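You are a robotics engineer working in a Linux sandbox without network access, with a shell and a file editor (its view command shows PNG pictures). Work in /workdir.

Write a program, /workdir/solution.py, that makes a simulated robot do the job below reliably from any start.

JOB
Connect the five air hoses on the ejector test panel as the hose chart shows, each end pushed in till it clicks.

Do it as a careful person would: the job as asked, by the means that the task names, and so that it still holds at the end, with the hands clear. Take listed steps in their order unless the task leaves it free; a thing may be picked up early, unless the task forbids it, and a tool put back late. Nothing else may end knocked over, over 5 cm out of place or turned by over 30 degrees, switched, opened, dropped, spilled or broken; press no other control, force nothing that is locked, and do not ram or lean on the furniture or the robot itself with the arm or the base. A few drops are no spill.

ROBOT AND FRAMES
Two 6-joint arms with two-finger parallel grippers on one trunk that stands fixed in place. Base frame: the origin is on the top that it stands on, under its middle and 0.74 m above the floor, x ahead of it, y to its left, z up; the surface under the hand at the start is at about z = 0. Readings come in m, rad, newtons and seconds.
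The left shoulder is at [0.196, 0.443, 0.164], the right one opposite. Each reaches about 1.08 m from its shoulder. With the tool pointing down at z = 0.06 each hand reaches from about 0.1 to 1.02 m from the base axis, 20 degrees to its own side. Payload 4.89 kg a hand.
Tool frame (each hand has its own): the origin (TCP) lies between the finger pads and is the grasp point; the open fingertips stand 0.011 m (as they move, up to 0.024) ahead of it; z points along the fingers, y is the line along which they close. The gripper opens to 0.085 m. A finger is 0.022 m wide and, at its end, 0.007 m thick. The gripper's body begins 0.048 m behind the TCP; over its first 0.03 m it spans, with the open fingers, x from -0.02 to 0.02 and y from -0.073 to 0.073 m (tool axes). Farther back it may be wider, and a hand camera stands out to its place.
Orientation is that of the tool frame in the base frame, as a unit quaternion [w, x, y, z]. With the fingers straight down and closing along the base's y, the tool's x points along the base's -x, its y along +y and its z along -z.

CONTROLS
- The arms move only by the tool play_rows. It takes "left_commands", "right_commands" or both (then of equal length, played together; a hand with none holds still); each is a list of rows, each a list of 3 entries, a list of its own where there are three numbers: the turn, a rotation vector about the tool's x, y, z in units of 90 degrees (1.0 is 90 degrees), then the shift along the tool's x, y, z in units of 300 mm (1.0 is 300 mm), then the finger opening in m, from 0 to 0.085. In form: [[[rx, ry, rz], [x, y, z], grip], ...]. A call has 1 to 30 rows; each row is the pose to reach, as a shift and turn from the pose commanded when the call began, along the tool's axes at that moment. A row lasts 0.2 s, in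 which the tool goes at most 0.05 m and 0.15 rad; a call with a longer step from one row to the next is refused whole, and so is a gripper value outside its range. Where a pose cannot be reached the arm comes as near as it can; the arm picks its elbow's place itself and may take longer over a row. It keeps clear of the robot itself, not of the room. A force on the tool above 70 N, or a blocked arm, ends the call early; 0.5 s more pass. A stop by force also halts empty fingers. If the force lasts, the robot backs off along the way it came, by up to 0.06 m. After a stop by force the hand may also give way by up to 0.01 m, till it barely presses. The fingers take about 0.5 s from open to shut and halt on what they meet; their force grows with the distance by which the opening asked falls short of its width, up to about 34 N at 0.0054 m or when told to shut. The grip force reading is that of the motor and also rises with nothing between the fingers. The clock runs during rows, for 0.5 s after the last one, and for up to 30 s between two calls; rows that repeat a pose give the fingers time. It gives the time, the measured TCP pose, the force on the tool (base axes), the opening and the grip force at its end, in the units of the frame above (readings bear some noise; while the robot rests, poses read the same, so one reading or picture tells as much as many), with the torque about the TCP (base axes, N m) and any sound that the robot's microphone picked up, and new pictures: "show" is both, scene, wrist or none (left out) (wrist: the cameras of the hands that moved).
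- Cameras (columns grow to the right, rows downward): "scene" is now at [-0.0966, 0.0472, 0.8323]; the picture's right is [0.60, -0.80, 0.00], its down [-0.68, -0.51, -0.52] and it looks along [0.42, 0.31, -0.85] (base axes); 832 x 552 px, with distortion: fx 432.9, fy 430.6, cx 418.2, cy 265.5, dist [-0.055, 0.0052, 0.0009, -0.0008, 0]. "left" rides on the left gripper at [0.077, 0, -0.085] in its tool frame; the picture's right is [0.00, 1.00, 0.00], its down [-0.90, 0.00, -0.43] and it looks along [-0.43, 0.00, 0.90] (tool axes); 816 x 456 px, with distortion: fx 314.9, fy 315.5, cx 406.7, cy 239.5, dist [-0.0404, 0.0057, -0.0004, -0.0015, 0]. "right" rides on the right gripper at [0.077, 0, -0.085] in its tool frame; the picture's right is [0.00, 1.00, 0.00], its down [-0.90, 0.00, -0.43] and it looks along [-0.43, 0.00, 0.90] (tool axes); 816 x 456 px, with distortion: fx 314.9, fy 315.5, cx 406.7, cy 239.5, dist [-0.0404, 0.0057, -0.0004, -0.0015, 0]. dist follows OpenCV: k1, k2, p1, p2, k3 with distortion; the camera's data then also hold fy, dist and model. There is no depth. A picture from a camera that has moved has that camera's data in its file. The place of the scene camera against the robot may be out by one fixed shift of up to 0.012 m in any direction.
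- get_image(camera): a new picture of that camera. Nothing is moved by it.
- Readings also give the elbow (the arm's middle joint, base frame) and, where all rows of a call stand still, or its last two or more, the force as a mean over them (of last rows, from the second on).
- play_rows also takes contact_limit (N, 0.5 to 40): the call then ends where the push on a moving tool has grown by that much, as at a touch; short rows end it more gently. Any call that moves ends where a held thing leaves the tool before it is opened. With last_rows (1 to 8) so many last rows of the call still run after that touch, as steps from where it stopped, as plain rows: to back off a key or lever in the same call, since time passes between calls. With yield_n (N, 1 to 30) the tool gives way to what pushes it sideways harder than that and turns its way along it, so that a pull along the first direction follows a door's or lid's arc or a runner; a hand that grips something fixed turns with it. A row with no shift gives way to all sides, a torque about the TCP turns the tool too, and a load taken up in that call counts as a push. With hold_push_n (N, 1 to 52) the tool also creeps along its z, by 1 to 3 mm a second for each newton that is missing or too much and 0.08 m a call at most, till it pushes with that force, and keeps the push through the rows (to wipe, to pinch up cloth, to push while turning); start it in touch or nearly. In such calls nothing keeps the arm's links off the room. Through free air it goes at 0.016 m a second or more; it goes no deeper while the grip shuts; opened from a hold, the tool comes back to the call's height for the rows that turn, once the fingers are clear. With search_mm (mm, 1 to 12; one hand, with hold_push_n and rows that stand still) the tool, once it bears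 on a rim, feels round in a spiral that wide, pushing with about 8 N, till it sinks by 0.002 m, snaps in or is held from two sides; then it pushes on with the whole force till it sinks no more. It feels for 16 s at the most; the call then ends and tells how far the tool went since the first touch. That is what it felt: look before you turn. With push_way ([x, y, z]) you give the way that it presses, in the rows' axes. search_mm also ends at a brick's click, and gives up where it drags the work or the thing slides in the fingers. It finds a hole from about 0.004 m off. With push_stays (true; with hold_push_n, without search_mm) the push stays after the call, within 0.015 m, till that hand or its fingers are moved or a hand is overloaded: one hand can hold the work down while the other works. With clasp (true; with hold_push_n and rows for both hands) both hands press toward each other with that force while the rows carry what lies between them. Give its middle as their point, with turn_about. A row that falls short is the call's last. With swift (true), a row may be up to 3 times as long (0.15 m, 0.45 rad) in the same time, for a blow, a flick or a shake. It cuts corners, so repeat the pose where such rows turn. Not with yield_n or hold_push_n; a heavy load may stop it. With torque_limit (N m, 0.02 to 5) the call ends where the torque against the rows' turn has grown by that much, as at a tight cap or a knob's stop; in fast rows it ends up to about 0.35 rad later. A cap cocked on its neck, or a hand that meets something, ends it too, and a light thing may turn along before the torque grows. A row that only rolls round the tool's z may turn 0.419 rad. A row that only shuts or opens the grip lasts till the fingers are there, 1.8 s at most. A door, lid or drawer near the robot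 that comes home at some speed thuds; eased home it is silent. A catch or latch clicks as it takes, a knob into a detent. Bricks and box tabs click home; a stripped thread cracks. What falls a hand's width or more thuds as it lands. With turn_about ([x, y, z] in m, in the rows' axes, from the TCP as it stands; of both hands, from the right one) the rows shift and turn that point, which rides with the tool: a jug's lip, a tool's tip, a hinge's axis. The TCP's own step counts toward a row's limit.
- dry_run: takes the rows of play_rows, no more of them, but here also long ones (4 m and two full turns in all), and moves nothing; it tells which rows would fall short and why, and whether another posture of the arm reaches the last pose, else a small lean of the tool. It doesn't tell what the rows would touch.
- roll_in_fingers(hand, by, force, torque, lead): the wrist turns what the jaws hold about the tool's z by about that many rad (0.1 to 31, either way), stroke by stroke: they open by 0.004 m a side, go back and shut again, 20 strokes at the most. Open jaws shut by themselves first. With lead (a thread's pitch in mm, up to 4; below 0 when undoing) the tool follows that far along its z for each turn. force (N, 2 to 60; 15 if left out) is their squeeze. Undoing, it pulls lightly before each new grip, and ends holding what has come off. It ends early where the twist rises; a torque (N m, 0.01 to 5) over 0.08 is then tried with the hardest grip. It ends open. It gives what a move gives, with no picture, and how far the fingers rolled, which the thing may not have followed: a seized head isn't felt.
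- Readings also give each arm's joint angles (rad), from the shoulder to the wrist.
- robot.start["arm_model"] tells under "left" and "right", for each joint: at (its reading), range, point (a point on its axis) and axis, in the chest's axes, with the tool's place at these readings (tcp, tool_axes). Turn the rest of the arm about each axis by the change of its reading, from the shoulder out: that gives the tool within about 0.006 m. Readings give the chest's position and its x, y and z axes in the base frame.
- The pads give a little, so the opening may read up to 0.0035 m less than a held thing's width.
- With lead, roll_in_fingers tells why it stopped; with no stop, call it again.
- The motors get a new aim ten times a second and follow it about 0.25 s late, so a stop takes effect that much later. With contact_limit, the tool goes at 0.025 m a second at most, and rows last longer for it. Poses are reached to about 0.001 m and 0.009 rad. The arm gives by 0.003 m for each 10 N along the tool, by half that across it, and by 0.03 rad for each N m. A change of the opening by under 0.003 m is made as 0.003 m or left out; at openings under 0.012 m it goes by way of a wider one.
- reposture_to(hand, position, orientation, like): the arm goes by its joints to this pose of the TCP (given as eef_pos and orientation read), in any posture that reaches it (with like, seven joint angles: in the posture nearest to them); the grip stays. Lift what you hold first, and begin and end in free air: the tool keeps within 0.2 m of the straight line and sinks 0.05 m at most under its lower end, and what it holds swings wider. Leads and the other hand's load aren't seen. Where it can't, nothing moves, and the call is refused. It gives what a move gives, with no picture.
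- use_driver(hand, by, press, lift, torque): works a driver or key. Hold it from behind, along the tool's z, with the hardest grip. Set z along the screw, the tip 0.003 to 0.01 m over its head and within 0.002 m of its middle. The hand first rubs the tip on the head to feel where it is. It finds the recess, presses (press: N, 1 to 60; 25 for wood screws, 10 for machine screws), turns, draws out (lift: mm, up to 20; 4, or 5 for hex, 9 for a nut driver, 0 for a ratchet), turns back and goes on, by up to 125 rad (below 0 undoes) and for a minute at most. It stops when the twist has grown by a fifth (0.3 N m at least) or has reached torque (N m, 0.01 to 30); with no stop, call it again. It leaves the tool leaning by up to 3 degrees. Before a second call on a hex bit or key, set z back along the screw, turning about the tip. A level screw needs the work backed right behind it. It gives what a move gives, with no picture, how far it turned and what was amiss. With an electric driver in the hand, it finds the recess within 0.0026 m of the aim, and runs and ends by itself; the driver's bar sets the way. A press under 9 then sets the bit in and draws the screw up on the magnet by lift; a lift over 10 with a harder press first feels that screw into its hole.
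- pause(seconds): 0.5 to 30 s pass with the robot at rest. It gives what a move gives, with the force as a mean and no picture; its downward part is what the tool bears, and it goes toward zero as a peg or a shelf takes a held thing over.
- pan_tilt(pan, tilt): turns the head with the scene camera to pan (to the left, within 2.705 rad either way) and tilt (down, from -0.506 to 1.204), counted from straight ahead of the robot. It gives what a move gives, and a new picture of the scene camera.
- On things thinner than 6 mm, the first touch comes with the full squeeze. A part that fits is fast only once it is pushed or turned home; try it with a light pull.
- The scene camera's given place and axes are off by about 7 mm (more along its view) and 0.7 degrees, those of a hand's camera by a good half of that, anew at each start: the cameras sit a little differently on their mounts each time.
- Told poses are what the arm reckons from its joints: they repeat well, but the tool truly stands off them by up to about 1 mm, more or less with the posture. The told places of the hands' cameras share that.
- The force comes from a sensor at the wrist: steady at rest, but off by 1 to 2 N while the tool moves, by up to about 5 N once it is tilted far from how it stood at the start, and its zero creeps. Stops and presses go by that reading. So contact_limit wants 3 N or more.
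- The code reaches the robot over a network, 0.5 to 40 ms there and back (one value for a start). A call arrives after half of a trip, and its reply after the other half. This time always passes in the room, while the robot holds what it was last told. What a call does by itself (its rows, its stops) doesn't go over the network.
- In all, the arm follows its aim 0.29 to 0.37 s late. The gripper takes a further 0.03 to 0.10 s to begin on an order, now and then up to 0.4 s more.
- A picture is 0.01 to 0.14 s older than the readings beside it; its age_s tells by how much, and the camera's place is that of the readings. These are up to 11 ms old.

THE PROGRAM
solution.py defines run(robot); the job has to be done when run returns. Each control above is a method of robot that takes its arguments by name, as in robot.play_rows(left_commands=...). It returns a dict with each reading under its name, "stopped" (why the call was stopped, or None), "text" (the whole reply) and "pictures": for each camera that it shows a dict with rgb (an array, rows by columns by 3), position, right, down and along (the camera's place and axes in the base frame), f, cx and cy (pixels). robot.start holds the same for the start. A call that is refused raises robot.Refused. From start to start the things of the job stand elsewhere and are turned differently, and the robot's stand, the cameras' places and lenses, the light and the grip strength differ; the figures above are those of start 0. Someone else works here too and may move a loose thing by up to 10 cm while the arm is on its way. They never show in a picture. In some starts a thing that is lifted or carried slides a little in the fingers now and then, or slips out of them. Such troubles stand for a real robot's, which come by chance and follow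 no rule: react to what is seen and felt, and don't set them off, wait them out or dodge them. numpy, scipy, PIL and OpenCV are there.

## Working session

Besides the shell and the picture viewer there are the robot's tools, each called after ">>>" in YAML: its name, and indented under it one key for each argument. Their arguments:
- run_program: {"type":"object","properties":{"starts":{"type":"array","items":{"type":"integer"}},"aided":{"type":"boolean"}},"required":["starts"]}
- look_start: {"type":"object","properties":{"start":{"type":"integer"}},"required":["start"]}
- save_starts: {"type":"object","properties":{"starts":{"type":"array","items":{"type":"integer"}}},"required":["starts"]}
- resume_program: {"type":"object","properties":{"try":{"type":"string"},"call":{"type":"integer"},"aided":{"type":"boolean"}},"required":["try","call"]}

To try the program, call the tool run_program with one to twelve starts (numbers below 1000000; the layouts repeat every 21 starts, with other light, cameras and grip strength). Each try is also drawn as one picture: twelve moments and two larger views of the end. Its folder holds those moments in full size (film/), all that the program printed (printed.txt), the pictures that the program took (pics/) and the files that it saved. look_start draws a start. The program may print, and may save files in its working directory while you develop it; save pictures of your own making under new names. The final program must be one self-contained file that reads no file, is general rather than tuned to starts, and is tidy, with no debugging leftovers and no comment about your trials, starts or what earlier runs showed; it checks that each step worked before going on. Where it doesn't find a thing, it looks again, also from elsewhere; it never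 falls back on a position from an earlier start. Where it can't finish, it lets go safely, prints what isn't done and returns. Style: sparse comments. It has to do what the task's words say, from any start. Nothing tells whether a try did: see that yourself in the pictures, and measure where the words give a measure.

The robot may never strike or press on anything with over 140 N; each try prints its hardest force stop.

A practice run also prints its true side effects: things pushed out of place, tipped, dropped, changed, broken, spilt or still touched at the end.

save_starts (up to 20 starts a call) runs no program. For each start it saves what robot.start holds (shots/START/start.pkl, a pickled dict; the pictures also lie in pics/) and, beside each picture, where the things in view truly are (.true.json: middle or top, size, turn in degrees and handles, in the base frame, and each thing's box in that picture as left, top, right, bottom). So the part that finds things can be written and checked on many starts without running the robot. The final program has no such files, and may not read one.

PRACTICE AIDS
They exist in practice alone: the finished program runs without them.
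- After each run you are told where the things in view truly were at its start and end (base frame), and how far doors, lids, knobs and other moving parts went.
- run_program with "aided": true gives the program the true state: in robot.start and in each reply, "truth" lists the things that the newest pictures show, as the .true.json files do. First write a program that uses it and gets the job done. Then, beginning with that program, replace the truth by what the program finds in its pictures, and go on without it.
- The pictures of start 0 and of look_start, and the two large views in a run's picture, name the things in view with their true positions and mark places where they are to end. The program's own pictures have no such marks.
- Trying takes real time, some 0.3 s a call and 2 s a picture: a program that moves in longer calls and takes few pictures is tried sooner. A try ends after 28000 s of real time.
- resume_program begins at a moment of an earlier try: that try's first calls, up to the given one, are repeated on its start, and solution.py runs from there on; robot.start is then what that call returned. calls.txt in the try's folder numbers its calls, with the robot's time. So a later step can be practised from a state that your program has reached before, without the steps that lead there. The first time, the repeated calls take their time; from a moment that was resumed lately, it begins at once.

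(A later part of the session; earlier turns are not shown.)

```bash
cd /workdir; cat src/a_geom.py src/b_arm.py
```

```text
"""Connects the five air hoses of the ejector test panel, with the left arm and its camera."""
import collections
import copy
import functools
import itertools

import cv2
import numpy as np
from scipy import ndimage
from scipy.optimize import least_squares
from scipy.sparse import coo_matrix
from scipy.sparse.csgraph import dijkstra
from scipy.spatial import cKDTree
from scipy.spatial.transform import Rotation

UP = np.array([0.0, 0.0, 1.0])

# The panel's frame lies on the table under port P, x toward the chart.
PORTS = {
    "P": (0.0, 0.0, 0.060), "AIR": (0.023, 0.085, 0.0645),
    "1A": (-0.05, 0.024, 0.060), "LEFT OUT": (-0.025, 0.135, 0.054),
    "2A": (-0.05, -0.024, 0.060), "RIGHT OUT": (-0.025, -0.135, 0.054),
    "1B": (-0.1, 0.024, 0.060), "LEFT BACK": (-0.095, 0.135, 0.054),
    "2B": (-0.1, -0.024, 0.060), "RIGHT BACK": (-0.095, -0.135, 0.054),
}

Hose = collections.namedtuple("Hose", "colour ports")
End = collections.namedtuple("End", "colour centre axis")

# Places along a hose end, from its middle toward its tip.
TIP, FRONT, CHAMFER, REAR, FERRULE = 0.018, 0.008, -0.016, -0.019, -0.025
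SLEEVE_R, HOSE_R, HOSE_LENGTH, HOME_DEPTH = 0.0065, 0.003, 0.22, 0.009


def dot(a, b):
    return (a * b).sum(-1)


def norm(v):
    return np.linalg.norm(v, axis=-1)


def unit(v):
    v = np.asarray(v, float)
    return v / np.maximum(norm(v), 1e-12)[..., None]


def across(v, axis):
    return unit(v - axis * dot(v, axis)[..., None])


def heading(angle):
    return np.stack([np.cos(angle), np.sin(angle), np.zeros_like(angle)], -1)


def azimuth(v):
    return np.arctan2(v[..., 1], v[..., 0])


def wrap(angle):
    return (angle + np.pi) % (2 * np.pi) - np.pi


def rotation(vector):
    return Rotation.from_rotvec(vector).as_matrix()


def turn_between(R0, R1):
    return Rotation.from_matrix(R0.T @ R1).as_rotvec()


def axes(x, z):
    return np.stack([x, np.cross(z, x), z], -1)


def chain(poses, step, turn):
    """Short steps through poses; the first pose is left out."""
    steps = []
    for (p0, R0), (p1, R1) in zip(poses, poses[1:]):
        d = turn_between(R0, R1)
        n = max(1, int(np.ceil(max(norm(p1 - p0) / step, norm(d) / turn))))
        steps += [(p0 + (p1 - p0) * k / n, R0 @ rotation(d * k / n)) for k in range(1, n + 1)]
    return steps


def to_segment(points, a, b):
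    d = b - a
    t = np.clip(dot(points - a, d) / np.maximum(dot(d, d), 1e-12), 0, 1)
    return norm(points - a - d * t[..., None])


# ---------------------------------------------------------------- the left arm

BASE = np.array([0.06, 0.42, 0.164])
UPPER_ARM, FOREARM, WRIST_SIDE, WRIST, HAND = 0.425, 0.392, 0.134, 0.1, 0.2421
JOINT_LOW = np.array([-2.2, -0.85, 0.3, -1.05, 0.35, -3.0])
JOINT_HIGH = np.array([1.25, 1.7, 2.8, 4.65, 2.8, 3.0])
CAMERA_AT = np.array([0.077, 0.0, -0.085])
CAMERA_LEAN = 0.445
FINGERTIP, FINGER_HALF = 0.024, 0.011


def links(q):
    q = np.asarray(q, float)
    out, side = heading(-q[..., 0]), heading(-q[..., 0] - np.pi / 2)

    def lean(a):
        return out * np.sin(a)[..., None] + UP * np.cos(a)[..., None]

    elbow = BASE + UPPER_ARM * lean(q[..., 1])
    wrist1 = elbow + FOREARM * lean(q[..., 1] + q[..., 2])
    pitch = q[..., 1] + q[..., 2] - q[..., 3]
    u = lean(pitch + np.pi / 2)
    z = side * np.cos(q[..., 4:5]) - lean(pitch) * np.sin(q[..., 4:5])
    x = np.cross(z, u) * np.sin(q[..., 5:6]) - u * np.cos(q[..., 5:6])
    wrist2 = wrist1 + WRIST_SIDE * side
    return {"side": side, "u": u, "elbow": elbow, "wrist1": wrist1, "wrist2": wrist2,
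            "p": wrist2 + WRIST * u + HAND * z, "R": axes(x, z)}


def forward(q):
    parts = links(q)
    return parts["p"], parts["R"]


def inverse(p, R):
    """Joint angles for poses; NaN where a pose is out of reach."""
    x, z = R[..., 0], R[..., 2]
    w = p - HAND * z - BASE
    reach = norm(w[..., :2])
    with np.errstate(invalid="ignore", divide="ignore"):
        yaw = azimuth(w) + np.arcsin(WRIST_SIDE / reach)
        out, side = heading(yaw), heading(yaw - np.pi / 2)
        pitch = np.arctan2(-dot(z, out), -z[..., 2])
        u = out * np.cos(pitch)[..., None] - UP * np.sin(pitch)[..., None]
        v = w - WRIST * u
        bend = np.arccos((dot(v, out) ** 2 + v[..., 2] ** 2 - UPPER_ARM ** 2 - FOREARM ** 2)
                         / (2 * UPPER_ARM * FOREARM))
        lift = np.arctan2(dot(v, out), v[..., 2]) - np.arctan2(
            FOREARM * np.sin(bend), UPPER_ARM + FOREARM * np.cos(bend))
        q = np.stack([-yaw, lift, bend, wrap(lift + bend - pitch - 1.8) + 1.8,
                      np.arccos(np.clip(dot(z, side), -1, 1)),
                      np.arctan2(dot(x, np.cross(z, u)), -dot(x, u))], -1)
        good = ((q > JOINT_LOW) & (q < JOINT_HIGH)).all(-1) & (reach > 0.175)
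    return np.where(good[..., None], q, np.nan)


def hand_balls(opening):
    """Balls (x, y, z, radius) that cover the hand; the first twelve are the pads."""
    h = opening / 2
    tip = FINGERTIP - 0.013 * (max(opening - 0.02, 0) / 0.065) ** 2
    balls = [(x, s * (h + 0.0035), tip - z, 0.0037)
             for z in (0.003, 0.017, 0.033) for s in (-1, 1) for x in (-0.008, 0.008)]
    for s in (-1, 1):
        balls += [(0, s * (h + 0.01), tip - 0.028, 0.01), (0, s * (h + 0.014), tip - 0.046, 0.015),
                  (0, s * (h / 2 + 0.034), -0.04, 0.016), (0, s * 0.052, -0.06, 0.017),
                  (0, s * 0.05, -0.08, 0.016), (0, s * 0.014, -0.045, 0.021), (0, s * 0.02, -0.075, 0.026)]
    balls += [(0, 0, z, 0.041) for z in (-0.11, -0.14, -0.17)]
    balls += [(0.083, 0, -0.096, 0.021), (0.058, 0, -0.115, 0.014),
              (-0.05, 0, -0.1, 0.021), (-0.05, 0, -0.117, 0.021)]
    return np.array(balls)


def body_balls(parts, opening):
    """Centres and radii of balls over the hand, then the wrist (nine), then the rest of the arm."""
    side, u, z, elbow = parts["side"], parts["u"], parts["R"][..., 2], parts["elbow"]
    rods = [(parts["p"] - 0.2 * z, parts["p"] - 0.262 * z, 0.046, 3),
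            (parts["wrist2"] - 0.025 * u, parts["wrist2"] + 0.06 * u, 0.046, 3),
            (parts["wrist1"] - 0.02 * side, parts["wrist1"] + 0.09 * side, 0.046, 3),
            (parts["wrist1"], elbow, 0.046, 7), (elbow, elbow + 0.15 * side, 0.066, 3)]
    hand = hand_balls(opening)
    arm = np.stack([a + (b - a) * t for a, b, _, n in rods for t in np.linspace(0, 1, n)], -2)
    return (np.concatenate([parts["p"][..., None, :] + hand[:, :3] @ parts["R"].swapaxes(-1, -2), arm], -2),
            np.r_[hand[:, 3], [r for _, _, r, n in rods for _ in range(n)]])


def to_upper_arm(points, parts):
    """Distance from the base, the shoulder and the upper arm."""
    side, elbow = parts["side"][..., None, :], parts["elbow"][..., None, :]
    return np.minimum(np.minimum(to_segment(points, BASE + 0.138 * side, elbow + 0.138 * side) - 0.052,
                                 to_segment(points, BASE, BASE + 0.15 * side) - 0.065),
                      to_segment(points, BASE * [1, 1, 0], BASE + 0.02 * UP) - 0.075)


# ---------------------------------------------------------------- the room

# Boxes in the panel's frame: x from, x to, y from, y to, top.
PANEL_BOXES = [
    (-0.156, 0.053, -0.179, 0.179, 0.009), (-0.135, 0.02, -0.048, 0.048, 0.047),
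    (-0.138, -0.01, 0.12, 0.15, 0.041), (-0.138, -0.01, -0.15, -0.12, 0.041),
    (-0.14, -0.125, 0.113, 0.157, 0.041), (-0.14, -0.125, -0.157, -0.113, 0.041),
    (0.003, 0.043, 0.065, 0.105, 0.052), (0.04, 0.075, 0.075, 0.095, 0.04),
]
TRAY_BOX = (-0.3, 0.08, -0.9, -0.495, 0.07)
LEFT_WALL, BACK_WALL = 0.396, 0.38
CHART_FOOT, CHART_HALF, CHART_TOP, CHART_LEAN, CHART_SCALE = 0.172, 0.23, 0.268, 0.6, 1.11


class Room:
    def __init__(self, origin, yaw=0.0):
        self.origin, self.yaw = np.asarray(origin, float), yaw
        self.R = rotation(UP * yaw)
        self.plugged = {}
        self.hoses = {}
        self.swing_limit = -np.pi

    def with_hose(self, points):
        """The same room, in which the shoulder may not swing into a hose that will lie along points."""
        first_joint = np.arange(JOINT_LOW[0], JOINT_HIGH[0], 0.02)
        gap = to_segment(points, BASE, BASE + 0.158 * heading(-first_joint[:, None] - np.pi / 2)).min(1)
        room = copy.copy(self)
        room.swing_limit = first_joint[gap < 0.049].max(initial=self.swing_limit)
        return room

    def place(self, local):
        return self.origin + np.asarray(local) @ self.R.T

    def local(self, points):
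        return (points - self.origin) @ self.R

    def port(self, name):
        return self.place(PORTS[name])

    def to_panel(self, points, plugs=True):
        v = self.local(points)
        x, y, z = v[..., 0], v[..., 1], v[..., 2]
        best = np.full(x.shape, 1.0)
        for x0, x1, y0, y1, top in PANEL_BOXES + [TRAY_BOX]:
            dx, dy = np.maximum(x0 - x, x - x1), np.maximum(y0 - y, y - y1)
            best = np.minimum(best, outside(dx, dy, z - top))
        for name, (px, py, top) in PORTS.items():
            r = np.hypot(x - px, y - py)
            best = np.minimum(best, outside(r - 0.0085, z - top))
            if plugs and name in self.plugged:
                best = np.minimum(best, outside(r - SLEEVE_R, z - top - 0.034))
        return best

    def to_walls(self, points):
        v = self.local(points)
        x, y, z = v[..., 0], v[..., 1], v[..., 2]
        face = (CHART_FOOT - x) * np.cos(CHART_LEAN) + z * np.sin(CHART_LEAN)
        chart = np.maximum(outside(face, np.abs(y) - CHART_HALF), z - CHART_TOP)
        mast = outside(np.hypot(points[..., 0] + 0.02, points[..., 1]) - 0.11, points[..., 2] - 0.95)
        return np.minimum.reduce([chart, mast, LEFT_WALL - y, BACK_WALL - x])

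    def clearance(self, q, opening):
        """Room to spare, beyond each part's margin, for each row of joint angles."""
        q = np.asarray(q, float)
        result = np.full(q.shape[:-1], -1.0)
        valid = ~np.isnan(q).any(-1)
        if not valid.any():
            return result
        parts = links(q[valid])
        centres, radii = body_balls(parts, opening)
        n = len(hand_balls(opening))
        margin = np.r_[np.full(12, 0.001), np.full(n - 12, 0.003), np.full(len(radii) - n, 0.01)]
        table = centres[..., 2] - self.origin[2] - radii
        table[:, :12] = np.where(table[:, :12] > 0.0008, 0.05, table[:, :12])
        spare = np.minimum(np.minimum(self.to_panel(centres), self.to_walls(centres) - 0.003) - radii, table)
        own = to_upper_arm(centres[:, :n + 9], parts) - radii[:n + 9]
        fore = to_segment(centres[:, :n], parts["elbow"][:, None], parts["wrist1"][:, None]) - 0.045 - radii[:n]
        result[valid] = np.minimum.reduce([(spare - margin).min(1), own.min(1) - 0.022, fore.min(1) - 0.012,
                                           0.16 * (q[valid][:, 0] - self.swing_limit)])
        return result

    def to_hoses(self, points, hoses=None):
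        cloud = np.concatenate([np.full((1, 3), 9.0), *(self.hoses.values() if hoses is None else hoses)])
        return np.minimum(cKDTree(cloud).query(points, distance_upper_bound=0.1)[0], 0.1) - HOSE_R

    def brushing(self, q, opening, hoses=None, shoulder=True):
        """How far the arm would come into the margin around the hoses."""
        parts = links(np.nan_to_num(q))
        centres, radii = body_balls(parts, opening)
        depth = (radii[:-10] + 0.004 - self.to_hoses(centres[..., :-10, :], hoses)).max(-1)
        return np.maximum(depth, self.shouldering(np.nan_to_num(q)[..., 0], hoses) if shoulder else 0)

    def shouldering(self, first_joint, hoses=None):
        return np.maximum(0.038 - 0.5 * self.to_hoses(BASE + 0.15 * heading(-first_joint - np.pi / 2), hoses), 0)

    def route(self, start, goal, opening, floor=0.0):
        """A free path in joint space, with the TCP above floor; None if there is none."""
        slack = min(0.0, *self.clearance(np.array([start, goal]), opening)) - 1e-4
        low = min(floor, forward(start)[0][2], forward(goal)[0][2]) - 0.01

        def free(a, b):
            q = np.linspace(a, b, int(np.abs(b - a).max() / 0.04) + 2)
            return (forward(q)[0][:, 2].min() >= low and self.clearance(q, opening).min() >= slack
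                    and self.brushing(q, opening, shoulder=False).max() <= touch)

        touch = self.brushing(np.array([start, goal]), opening, shoulder=False).max() + 0.002
        if free(start, goal):
            return [start, goal]
        random = np.random.default_rng(0)
        for spread in np.linspace(0.1, 0.9, 300):
            vias = [start + (goal - start) * t + random.normal(0, spread, 6) * [0.6, 0.6, 0.6, 1, 0.6, 0.6]
                    for t in ([0.5] if random.random() < 0.5 else [0.2, 0.8])]
            path = [start] + [np.clip(v, JOINT_LOW, JOINT_HIGH) for v in vias] + [goal]
            if all(free(a, b) for a, b in zip(path, path[1:])):
                return path
        return None


def outside(*gaps):
    """Signed distance from a body, given the signed gaps to its perpendicular faces."""
    return np.sqrt(sum(np.maximum(g, 0) ** 2 for g in gaps)) + np.minimum(np.maximum.reduce(gaps), 0)


def camera_pose(eye, target, away, above=0.0):
    """The tool pose whose camera looks from eye at target, with the fingers toward away."""
    along = unit(np.asarray(target, float) - eye)
    down = across(np.asarray(away, float), along)
    c, s = np.cos(CAMERA_LEAN - above), np.sin(CAMERA_LEAN - above)
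    R = axes(-along * s - down * c, along * c - down * s)
    return eye - R @ CAMERA_AT, R


# ---------------------------------------------------------------- moving

class Arm:
    def __init__(self, robot, room):
        self.robot, self.room = robot, room
        self.reply = robot.start
        self.aim = self.pose
        self.grip = min(self.width, 0.085)
        self.mount = np.zeros(6)
        self.heard, self.trail = set(), []

    @property
    def pose(self):
        w, x, y, z = self.reply["left_orientation"]
        return np.array(self.reply["left_eef_pos"]), Rotation.from_quat([x, y, z, w]).as_matrix()

    @property
    def joints(self):
        return np.delete(self.reply["left_joint angles"], 2)

    @property
    def width(self):
        return self.reply["left_grip_width"]

    @property
    def force(self):
        return np.array(self.reply.get("left_mean force", self.reply["left_contact_force"]))

    def listen(self, reply):
        self.reply = reply
        self.heard |= {sound for text in reply["text"].split("\n") if text.startswith("heard")
                       for sound in ("snap", "pop") if sound in text}

    def play(self, poses, grip=None, hold=0, loaded=False, **options):
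        """Runs through poses; False if the arm was stopped or fell short."""
        if grip is not None:
            self.grip = grip
        poses = chain([self.aim] + (poses or [self.aim]), 0.048, 0.145)
        poses += poses[-1:] * hold
        for first in range(0, len(poses), 30):
            part = poses[first:first + 30]
            p0, R0 = self.aim
            rows = [[(turn_between(R0, R) / (np.pi / 2)).tolist(), (R0.T @ (p - p0) / 0.3).tolist(), self.grip]
                    for p, R in part]
            self.listen(self.robot.play_rows(left_commands=rows, **options))
            self.aim = part[-1]
            p, R = self.pose
            astray = norm(p - self.aim[0]) > 0.004 or norm(turn_between(R, self.aim[1])) > 0.025
            if self.reply["stopped"] or (astray and not loaded):
                self.aim = self.pose
                self.trail += part[:np.argmin([norm(at - p) + 0.1 * norm(turn_between(turned, R)) for at, turned in part])]
                return False
            self.trail += part
        return True

    def follow(self, poses, **options):
        """Like play, for poses that may lie far apart, and in short calls."""
        path = chain([self.aim] + poses, 0.03, 0.13)
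        return all(self.play(path[first:first + 8], **options) for first in range(0, len(path), 8))

    def move(self, p, R=None, step=0.03, turn=0.1, **options):
        return self.play(chain([self.aim, (p, self.aim[1] if R is None else R)], step, turn), **options)

    def settle(self, p, R):
        """Takes out what is left between the aim and the reached pose."""
        for _ in range(2):
            at, turned = self.pose
            if norm(at - p) < 0.0005 and norm(turn_between(turned, R)) < 0.007:
                break
            self.aim = self.pose
            self.move(p, R, hold=2)

    def travel(self, p, R, floor=0.0, speed=1.0, grip=None, hold=1):
        """Goes to a pose by a free path."""
        goal = inverse(p, R)
        for _ in range(3):
            opening = max(self.width, self.grip if grip is None else grip) if self.grip else self.width
            path = None if np.isnan(goal).any() else self.room.route(self.joints, goal, opening, floor)
            if path is None:
                return False
            q = np.concatenate([np.linspace(a, b, 200) for a, b in zip(path, path[1:])])
            at, turned = forward(q)
            cost = np.maximum.reduce([
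                norm(np.diff(at, axis=0)) / 0.042, np.abs(np.diff(q, axis=0)).max(1) / 0.14,
                Rotation.from_matrix(turned[:-1].swapaxes(1, 2) @ turned[1:]).magnitude() / 0.125]) / speed
            total = np.r_[0, np.cumsum(cost)]
            picks = np.searchsorted(total, np.linspace(0, total[-1], int(total[-1]) + 2)[1:-1])
            if self.play([(at[i], turned[i]) for i in picks] + [(p, R)], grip=grip, hold=hold):
                return True
        return False

    def wait(self, seconds):
        self.listen(self.robot.pause(seconds=seconds))

    def look(self):
        return View(self.robot.get_image(camera="left")["pictures"]["left"], self.mount, self.pose, self.width)
```

```bash
cd /workdir; cat src/c_view.py src/d_find.py
```

```text
# ---------------------------------------------------------------- pictures

class View:
    def __init__(self, picture, mount, pose, opening):
        self.rgb, self.pose, self.opening = picture["rgb"], pose, opening
        self.told = (np.array(picture["position"], float), Rotation.from_matrix(
            np.array([picture["right"], picture["down"], picture["along"]], float).T).as_matrix())
        self.f = picture["f"]
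        self.K = np.array([[self.f, 0, picture["cx"]], [0, picture["fy"], picture["cy"]], [0, 0, 1.0]])
        self.dist = np.array(picture["dist"], float)
        self.gray = cv2.GaussianBlur(self.rgb.astype(np.float32).mean(2), (0, 0), 0.6)
        self.masks = {}
        self.remount(mount)

    def remount(self, mount):
        p, R = self.told
        self.eye, self.R = p + R @ mount[:3], R @ rotation(mount[3:6])

    def depth(self, points):
        return (points - self.eye) @ self.R[:, 2]

    def project(self, points):
        c = (points - self.eye) @ self.R
        z = np.maximum(c[..., 2], 1e-3)
        x, y = np.clip(c[..., 0] / z, -2, 2), np.clip(c[..., 1] / z, -2, 2)
        k1, k2, p1, p2, k3 = self.dist
        r2 = x * x + y * y
        radial = 1 + r2 * (k1 + r2 * (k2 + r2 * k3))
        u = x * radial + 2 * p1 * x * y + p2 * (r2 + 2 * x * x)
        v = y * radial + 2 * p2 * x * y + p1 * (r2 + 2 * y * y)
        return np.stack([self.K[0, 0] * u + self.K[0, 2], self.K[1, 1] * v + self.K[1, 2]], -1)

    def rays(self, pixels):
        flat = cv2.undistortPointsIter(np.asarray(pixels, float).reshape(-1, 1, 2), self.K, self.dist,
                                       None, None, (cv2.TERM_CRITERIA_COUNT, 20, 0)).reshape(-1, 2)
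        return unit(np.c_[flat, np.ones(len(flat))] @ self.R.T)

    def hand(self):
        """The pixels that the hand covers."""
        p, R = self.pose
        balls = hand_balls(self.opening)
        shell = (balls[:, None, :3] + (1.15 * balls[:, None, 3:] + 0.001) * directions(40)) @ R.T + p
        covered = np.zeros(self.gray.shape, np.uint8)
        for side, first in ((-1, 12), (1, 19)):
            pad = list(np.flatnonzero(balls[:12, 1] * side > 0))
            for group in (pad, pad[2:] + [first, first + 1], [first + 1, first + 2, first + 3]):
                outline = cv2.convexHull(self.project(shell[group].reshape(-1, 3)).astype(np.int32))
                cv2.fillConvexPoly(covered, outline, 1)
        return covered > 0

    def balanced(self):
        rgb = cv2.GaussianBlur(self.rgb.astype(np.float32), (0, 0), 0.6)
        lit = rgb[::4, ::4][self.gray[::4, ::4] > 0.8 * np.median(self.gray)] + 1
        return cv2.split(rgb / np.median(lit / lit.mean(1, keepdims=True), 0))

    def stain(self, colour):
        """A picture that is bright where this colour is."""
        r, g, b = self.balanced
        return (r + g) / 2 - b if colour == "yellow" else b - r if colour == "blue" else -self.gray

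    def mask(self, colour):
        if colour not in self.masks:
            if colour == "black":
                matt = cv2.morphologyEx(self.gray, cv2.MORPH_OPEN, np.ones((3, 3)))
                around = cv2.morphologyEx(matt, cv2.MORPH_CLOSE, np.ones((55, 55)))
                found = (matt < 0.52 * np.minimum(around, 170)) & ~self.mask("blue") & ~self.mask("yellow")
            else:
                found = self.stain(colour) > (2 * self.gray + 20) * (0.15 if colour == "yellow" else 0.23)
            gloss = np.ones((5, 5) if colour == "black" else (3, 3))
            found = cv2.morphologyEx((found & ~self.hand).astype(np.uint8), cv2.MORPH_CLOSE, gloss)
            self.masks[colour] = found > 0
        return self.masks[colour]

    def shows(self, colour, points):
        """1 where points have the colour, 0 where they have not, NaN where they are out of sight."""
        u, v = np.moveaxis(np.rint(self.project(points)).astype(int), -1, 0)
        rows, columns = self.gray.shape
        inside = (u >= 0) & (u < columns) & (v >= 0) & (v < rows) & (self.depth(points) > 0.02)
        u, v = u * inside, v * inside
        return np.where(inside & ~self.hand[v, u], self.mask(colour)[v, u], np.nan)


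def sample(image, pixels, beyond=np.nan):
    return ndimage.map_coordinates(image, [pixels[..., 1], pixels[..., 0]], order=1, cval=beyond)


def circle(radius, n=16):
    return radius * heading(np.arange(n) * 2 * np.pi / n)


def directions(n):
    z = (2 * np.arange(n) + 1) / n - 1
    return heading(np.arange(n) * 2.39996) * np.sqrt(1 - z * z)[:, None] + UP * z[:, None]


def port_contrast(view, centres):
    """How much each place looks like a dark bore in a bright ring."""
    ring = sample(view.gray, view.project(centres[..., None, :] + circle(0.0055, 8)), 0.0)
    bore = sample(view.gray, view.project(centres[..., None, :] + circle(0.0012, 3)), 255.0)
    low = np.sort(ring, -1)[..., 1]
    return np.clip((low - bore.mean(-1)) / (low + 20), 0, 0.4) / 0.4


def find_panel(view):
    """The room whose ports match the picture best, or None."""
    xs, ys = np.arange(0.12, 0.56, 0.001), np.arange(0.14, 0.72, 0.001)
    grid = np.stack(np.meshgrid(xs, ys, [0.0], indexing="ij"), -1)[:, :, 0]
    layers = {top: ndimage.gaussian_filter(ndimage.maximum_filter(port_contrast(view, grid + UP * top), 4), 1)
              for top in {p[2] for p in PORTS.values()}}
    best = (0.0, None)
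    for yaw in np.arange(-0.3, 0.301, 0.0125):
        total = sum(ndimage.shift(layers[p[2]], -np.round((rotation(UP * yaw) @ p)[:2] / 0.001), order=0)
                    for p in PORTS.values())
        i, j = np.unravel_index(total.argmax(), total.shape)
        if total[i, j] > best[0]:
            best = (total[i, j], Room(grid[i, j], yaw))
    return best[1] if best[0] > 5 else None


def find_bore(view, centre, reach):
    """The pixel of the bore within reach of centre, or None."""
    offsets = np.arange(-reach, reach + 1e-6, 0.0005)
    near = centre + np.stack(np.meshgrid(offsets, offsets, [0.0]), -1).reshape(-1, 3)
    contrast = port_contrast(view, near)
    if contrast.max() < 0.6:
        return None
    centre = near[contrast > 0.9 * contrast.max()].mean(0)
    radii, spokes = np.arange(0.001, 0.0056, 0.0001), circle(1.0, 24)
    for _ in range(3):
        profile = sample(view.gray, view.project(centre + spokes[:, None] * radii[:, None]))
        if np.isnan(profile).any():
            return None
        dark, bright = profile[:, :4].mean(), profile[:, -8:].mean(1, keepdims=True)
        edge = radii[0] + 0.0001 * np.clip(2.5 - 4 * (profile - dark) / np.maximum(bright - dark, 1), 0, 1).sum(1)
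        shift = 2 * (spokes * edge[:, None]).mean(0)
        centre = centre + shift
    return view.project(centre) if np.std(edge - spokes @ shift) < 0.0003 else None


def calibrate(views, room):
    """Fits the camera's mount and the panel's place to the ports in all views."""
    x = np.r_[np.zeros(6), room.origin, room.yaw]
    for reach in (0.009, 0.003):
        seen = [(view, name, find_bore(view, room.port(name), reach)) for view in views for name in PORTS]
        seen = [s for s in seen if s[2] is not None]
        if len(seen) < 20:
            return None

        def misfit(x):
            trial = Room(x[6:9], x[9])
            for view in views:
                view.remount(x[:6])
            errors = [view.project(trial.port(name)) - pixel for view, name, pixel in seen]
            return np.r_[np.concatenate(errors), x[:3] / 0.02, x[3:6] / 0.03]

        x = least_squares(misfit, x, loss="soft_l1", f_scale=0.4, x_scale=0.001).x
        error, room = np.median(np.abs(misfit(x))), Room(x[6:9], x[9])
    return (x[:6], room) if error < 0.8 else None


def read_chart(view, room):
    """The hoses that the chart draws on its plan of the panel, or None."""
    def on_chart(plan):
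        slope = np.array([[np.sin(CHART_LEAN), 0, np.cos(CHART_LEAN)], [0, 1, 0]])
        return view.project(room.place([CHART_FOOT, 0, 0] + plan @ slope))

    ink = np.minimum(cv2.morphologyEx(view.gray, cv2.MORPH_BLACKHAT, np.ones((5, 5))), 20)
    spots = CHART_SCALE * np.array(list(PORTS.values()))[:, :2]
    shifts = np.stack(np.meshgrid(np.arange(0.17, 0.24, 0.001), np.arange(-0.04, 0.04, 0.001)), -1).reshape(-1, 2)
    rings = [sample(ink, on_chart(shifts[:, None, None] + spots[:, None] + circle(r, 16)[:, :2]), 0.0).mean((1, 2))
             for r in (0.0175, 0.021)]
    spots = dict(zip(PORTS, spots + shifts[(rings[0] - rings[1]).argmax()]))
    tints = {colour: view.stain(colour) / (view.gray + 20) for colour in ("yellow", "blue")}
    tints["black"] = -0.3 * np.log(view.gray + 20) - 0.3 * np.abs(tints["blue"])
    lines = []
    for ports, (colour, tint) in itertools.product(itertools.combinations(PORTS, 2), tints.items()):
        a, b = spots[ports[0]], spots[ports[1]]
        way = unit(b - a)
        points = np.linspace(a + 0.022 * way, b - 0.022 * way, 30)[:, None]
        pixels = on_chart(points + np.outer([-0.009, 0.009, -0.002, 0, 0.002], way[::-1] * [1, -1]))
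        values = sample(tint, pixels)[(sample(view.hand.astype(np.float32), pixels) == 0).all(1)]
        if len(values) > 12:
            lines.append((np.percentile(values[:, 2:].max(1) - values[:, :2].max(1), 15), Hose(colour, ports)))
    hoses = []
    for strength, hose in sorted(lines, reverse=True):
        if strength > 0.12 and not any(set(hose.ports) & set(other.ports) for other in hoses):
            hoses.append(hose)
    return hoses if 2 * len(hoses) == len(PORTS) else None


# ---------------------------------------------------------------- finding hoses

MIDDLE = (FRONT + REAR) / 2
PATCH = np.stack(np.meshgrid(*[np.arange(-0.036, 0.0361, 0.0015)] * 2), -1).reshape(-1, 2)
PATCH = PATCH[norm(PATCH) < 0.036]


def square_to(axis):
    u = across(np.eye(3)[np.abs(axis).argmin()], axis)
    return np.array([u, np.cross(axis, u)])


def blobs(view, colour):
    """Rays to the thick spots of a colour, with the depth that each would have as a sleeve."""
    thickness = cv2.distanceTransform(view.mask(colour).astype(np.uint8), cv2.DIST_L2, 5)
    peaks = np.argwhere((thickness >= ndimage.maximum_filter(thickness, 9)) & (thickness > 3.8) & (thickness < 30))
    taken, found = np.zeros(thickness.shape, bool), []
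    for v, u in sorted(peaks, key=lambda at: -thickness[at[0], at[1]]):
        if taken[v, u]:
            continue
        size = thickness[v, u]
        top, left = max(v - int(3.5 * size), 0), max(u - int(3.5 * size), 0)
        window = np.s_[top:v + int(3.5 * size) + 1, left:u + int(3.5 * size) + 1]
        labels = ndimage.label(thickness[window] > 0.72 * size, np.ones((3, 3)))[0]
        core = labels == labels[v - top, u - left]
        taken[window] |= core
        if core.sum() < 3 * size * size:
            row, column = ndimage.center_of_mass(core)
            found.append((view.rays([left + column, top + row])[0], view.f * SLEEVE_R / size))
    return found


@functools.cache
def stencils():
    """Parts of PATCH (sleeve, hose, around, ahead) for sleeves at 48 turns and 10 slants."""
    turn, slant = np.divmod(np.arange(480), 10)
    way = heading(turn * np.pi / 24)[:, :2]
    along, aside = way @ PATCH.T, (way[:, ::-1] * [1, -1]) @ PATCH.T
    short, steep = np.cos(slant * np.pi / 18)[:, None], np.sin(slant * np.pi / 18)[:, None]

    def rod(start, stop, radius):
        bulge = steep * np.sqrt(np.maximum(radius ** 2 - aside ** 2, 0))
        return ((np.abs(aside) < radius) & (along > (start - MIDDLE) * short - bulge)
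                & (along < (stop - MIDDLE) * short + bulge))

    body = rod(REAR - 0.002, FRONT + 0.002, 0.0082)
    return np.array([rod(REAR + 0.002, FRONT - 0.001, 0.0056), rod(FERRULE - 0.012, FERRULE - 0.002, 0.0025),
                     rod(REAR - 0.005, TIP + 0.003, 0.0125) & ~body & ~rod(-0.06, REAR, 0.0055),
                     rod(FRONT, TIP + 0.012, 0.003) & ~body], np.float32)


def likeness(view, colour, middle, trial_axes):
    """For each axis, how much the picture looks like a sleeve there; NaN if it is out of sight."""
    ray = unit(middle - view.eye)
    plane, parts = square_to(ray), stencils()
    shown = view.shows(colour, middle + PATCH @ plane).astype(np.float32)
    seen = parts @ np.isfinite(shown).astype(np.float32)
    score = np.array([0.8, 0.2, -1.2, -0.2]) @ (parts @ np.nan_to_num(shown) / np.maximum(seen, 3))
    score[seen[0] < 0.6 * parts[0].sum(1)] = np.nan
    turn = np.rint(azimuth(trial_axes @ plane.T) * 24 / np.pi) % 48
    slant = np.rint(np.arcsin(np.minimum(np.abs(trial_axes @ ray), 1)) * 18 / np.pi)
    return score[(10 * turn + slant).astype(int)]


def outline(view, centre, axis):
    """Points of a sleeve (along, across, across) on its outline in the picture, with their normals."""
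    ring = circle(1.0, 32)[:, :2]
    body = np.concatenate([np.c_[np.full(32, s), ring * r] for s, r in (
        (FRONT, SLEEVE_R - 0.0006), (FRONT - 0.0006, SLEEVE_R), (CHAMFER, SLEEVE_R), (REAR, 0.0048))])
    frame = np.vstack([axis, square_to(axis)])
    pixels = view.project(centre + body @ frame)
    hull = cv2.convexHull(pixels.astype(np.float32), returnPoints=False)[:, 0]
    edges = np.roll(pixels[hull], -1, 0) - pixels[hull]
    run = np.r_[0, np.cumsum(norm(edges))]
    spots = np.arange(0, run[-1], max(run[-1] / 70, 1.0))
    k = np.searchsorted(run, spots, "right") - 1
    t = ((spots - run[k]) / norm(edges)[k])[:, None]
    points = body[hull[k]] * (1 - t) + body[np.roll(hull, -1)[k]] * t
    normals = unit(edges[k][:, ::-1] * [1, -1])
    at = view.project(centre + points @ frame)
    normals *= np.sign(dot(normals, at - pixels.mean(0)))[:, None]
    scale = view.f / view.depth(centre)
    tip, front, rear, tail = view.project(centre + np.outer([TIP, FRONT, REAR, FERRULE - 0.01], axis))
    clear = (to_segment(at, tip, front) > 0.0034 * scale) & (to_segment(at, rear, tail) > 0.005 * scale)
    return points[clear] @ frame, normals[clear]


def fit_end(views, end):
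    """Fits a sleeve's outline to the pictures; also gives the share of it that each one confirms."""
    centre, axis = end.centre, end.axis
    stains = [view.stain(end.colour) for view in views]
    for reach in (0.003, 0.002, 0.0015, 0.001, 0.001):
        tilts, slopes, errors, weights, owners = square_to(axis), [], [], [], []
        for index, (view, stain) in enumerate(zip(views, stains)):
            points, normals = outline(view, centre, axis)
            seen = ~np.isnan(view.shows(end.colour, centre + points))
            points, normals = points[seen], normals[seen]
            pixels, scale = view.project(centre + points), view.f / view.depth(centre)
            steps = np.linspace(-1, 1, 31) * max(reach * scale, 2.0)
            probes = pixels[:, None] + normals[:, None] * steps[:, None]
            drop = np.nan_to_num(sample(stain, probes - 0.6 * normals[:, None])
                                 - sample(stain, probes + 0.6 * normals[:, None]))
            peak = drop.max(1, initial=0)
            top = np.maximum(drop - 0.75 * peak[:, None], 0) + 1e-9
            moves = [np.broadcast_to(e, points.shape) for e in np.eye(3)] + [np.cross(t, points) for t in tilts]
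            shifts = [dot(view.project(centre + points + 1e-4 * m) - pixels, normals) / 1e-4 for m in moves]
            slopes.append(np.stack(shifts + [np.full(len(points), k == index) for k in range(len(views))], -1))
            errors.append(top @ steps / top.sum(1))
            weights.append(np.clip(peak / 8 - 0.5, 0, 1))
            owners.append(np.full(len(points), index))
        J, e, w, owners = (np.concatenate(v) for v in (slopes, errors, weights, owners))
        # The unknowns: a shift, a tilt, and how far each picture's blur swells the outline.
        prior = np.diag(np.r_[np.full(3, 1e5), np.full(2, 10.0), np.full(len(views), 1.0)])
        x = np.zeros(len(prior))
        for softness in (3.0, 1.5, 0.8, 0.5, 0.5):
            robust = w / (1 + ((e - J @ x) / softness) ** 2) ** 2
            x = np.linalg.solve((J.T * robust) @ J + prior, (J.T * robust) @ e)
        centre, axis = centre + x[:3], rotation(x[3:5] @ tilts) @ axis
    agrees = (np.abs(e - J @ x) < 0.6) & (w > 0.5) & (np.abs(x[5 + owners]) < 1.3)
    return End(end.colour, centre, axis), [agrees[owners == i].sum() / max((owners == i).sum(), 25)
                                           for i in range(len(views))]


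def judge(views, end):
    middle = end.centre + MIDDLE * end.axis
    return np.array([likeness(view, end.colour, middle, end.axis[None])[0] for view in views])


def has_metal(view, end):
    """Whether the ferrule or the stem shows bright beside a black sleeve."""
    def gray(places):
        points = end.centre + np.outer(places, end.axis)[:, None] + circle(0.0015, 5)[:, :2] @ square_to(end.axis)
        return sample(view.gray, view.project(points), 0.0)

    dark = np.median(gray(np.linspace(CHAMFER, FRONT, 9)))
    return max(gray([-0.021, -0.023]).max(), gray([0.012, 0.015]).max()) > 1.5 * dark + 35


def guess_sleeves(views, colour, room):
    """Places, best first, where a thick spot in one view meets the same colour in the others."""
    guesses, disc = [], PATCH[norm(PATCH) < 0.0065]
    for view in views:
        for ray, depth in blobs(view, colour):
            points = view.eye + np.outer(np.arange(0.65 * depth, 1.7 * depth, 0.002) / (ray @ view.R[:, 2]), ray)
            possible = ((points[:, 2] > 0.001) & (points[:, 2] < 0.25) & (room.to_panel(points, plugs=False) > 0.002)
                        & (room.to_walls(points) > -0.03) & (norm((points - BASE)[:, :2]) > 0.075))
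            support = np.zeros(len(points))
            for other in views:
                toward = unit(points[len(points) // 2] - other.eye)
                if toward @ ray < 0.99 and possible.any():
                    support += np.nan_to_num(other.shows(colour, points[:, None] + disc @ square_to(toward))).mean(1)
            smooth = ndimage.gaussian_filter1d(support, 1.5) * possible
            peaks = np.flatnonzero((smooth >= ndimage.maximum_filter1d(smooth, 15)) & (support > 0.65) & possible)
            guesses += [(smooth[k], points[k]) for k in peaks]
    return [place for _, place in sorted(guesses, key=lambda guess: -guess[0])]


def find_ends(views, colour, room):
    """The hose ends that at least two of the views show."""
    trial_axes, tried, ends = directions(400), [], []
    for middle in guess_sleeves(views, colour, room):
        if any(norm(middle - e.centre) < 0.016 for e in ends) or any(norm(middle - m) < 0.003 for m in tried):
            continue
        tried.append(middle)
        scores = np.array([likeness(view, colour, middle, trial_axes) for view in views])
        best = np.maximum(np.nan_to_num(scores) - 0.25, 0).sum(0).argmax()
        witnesses = [view for view, score in zip(views, scores[:, best]) if score > 0.35]
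        if len(witnesses) < 2:
            continue
        end, shares = fit_end(witnesses, End(colour, middle - MIDDLE * trial_axes[best], trial_axes[best]))
        scores = judge(views, end)
        flipped = End(colour, end.centre + 2 * MIDDLE * end.axis, -end.axis)
        if np.nansum(judge(witnesses, flipped)) > np.nansum(judge(witnesses, end)):
            end, shares = fit_end(witnesses, flipped)
            scores = judge(views, end)
        if (sorted(shares)[-2] > 0.65 and (scores > 0.6).sum() >= max(2, (scores < 0.2).sum())
                and all(norm(end.centre - e.centre) > 0.011 for e in ends)
                and room.to_panel(end.centre, plugs=False) > 0.004
                and (colour != "black" or sum(has_metal(view, end) for view in witnesses) >= 2)):
            ends.append(end)
    return ends


def arch(one, other, n=24):
    """The line that a hose would take between two ends."""
    a, b = one.centre + FERRULE * one.axis, other.centre + FERRULE * other.axis
    t = np.linspace(0, 1, 200)[:, None]
    for pull in np.arange(0.03, 0.2, 0.005):
        curve = ((1 - t) ** 3 * a + 3 * t * (1 - t) ** 2 * (a - pull * one.axis)
                 + 3 * t * t * (1 - t) * (b - pull * other.axis) + t ** 3 * b)
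        run = np.r_[0, np.cumsum(norm(np.diff(curve, axis=0)))]
        if run[-1] > HOSE_LENGTH:
            break
    return curve[np.searchsorted(run, np.linspace(0, 0.999 * run[-1], n))]


def trace(views, root, room):
    """Follows a hose from one end; gives its line, its other end and the share that the pictures confirm."""
    masks = [view.mask(root.colour) for view in views]
    fields = [ndimage.gaussian_filter(ndimage.distance_transform_edt(mask) - ndimage.distance_transform_edt(~mask), 0.7)
              for mask in masks]

    def strays(points, radius):
        inside = np.array([np.where(np.isnan(view.shows(root.colour, points)), np.nan,
                                    sample(field, view.project(points)) * view.depth(points) / view.f)
                           for view, field in zip(views, fields)])
        return np.where(inside > radius + 0.005, np.nan, np.clip(radius - inside, 0, 0.005))

    bends = np.vstack([0 * UP, 0.13 * directions(14), 0.3 * directions(22), 0.55 * directions(22)])
    radii = [HOSE_R] * 24 + [0.004, SLEEVE_R, 0.004]
    lines, ways, costs = (root.centre + FERRULE * root.axis)[None, None], -root.axis[None], np.zeros(1)
    for radius in radii:
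        turned = unit(ways[:, None] + bends)
        points = lines[:, -1:] + HOSE_LENGTH / 24 * turned
        stiffness, weight = (60, 1) if radius == HOSE_R else (200, 2)
        total = costs[:, None] + stiffness * (1 - dot(turned, ways[:, None])) + weight * (
            np.nan_to_num(strays(points, radius), nan=0.0024) ** 2 / 0.0022 ** 2).sum(0)
        total += 3 * (np.minimum(points[..., 2], room.to_panel(points, plugs=False)) < 0)
        order = np.argsort(total, axis=None)[:6000]
        cells = np.rint(np.c_[points.reshape(-1, 3)[order] / 0.002, turned.reshape(-1, 3)[order] / 0.25])
        keep = order[np.sort(np.unique(cells, axis=0, return_index=True)[1])[:500]]
        parent, bend = np.divmod(keep, len(bends))
        lines = np.concatenate([lines[parent], points[parent, bend][:, None]], 1)
        ways, costs = turned[parent, bend], total[parent, bend]
    best = lines[0]
    axis = unit(best[-1] - best[-4])
    confirmed = (strays(best[1:], np.array(radii)) < 0.003).sum(0) >= 2
    fine = np.stack([np.interp(np.linspace(0, 24, 73), np.arange(25), v) for v in best[:25].T], -1)
    return fine, End(root.colour, best[-4] - FERRULE * axis, axis), confirmed.mean()


def lying_hoses(views, room):
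    """Points of the table that hoses cover."""
    grid = np.stack(np.meshgrid(np.arange(-0.38, 0.36, 0.002), np.arange(-0.49, 0.4, 0.002), [0.004]), -1)
    points = room.place(grid.reshape(-1, 3))
    points = points[(room.to_panel(points) > 0) & (room.to_walls(points) > 0)]
    covered = np.zeros(len(points), bool)
    for colour in ("yellow", "blue", "black"):
        shown = np.array([view.shows(colour, points) for view in views])
        covered |= (shown == 1).sum(0) >= np.maximum(2, 2 * (shown == 0).sum(0) + 1)
    return points[covered]
```

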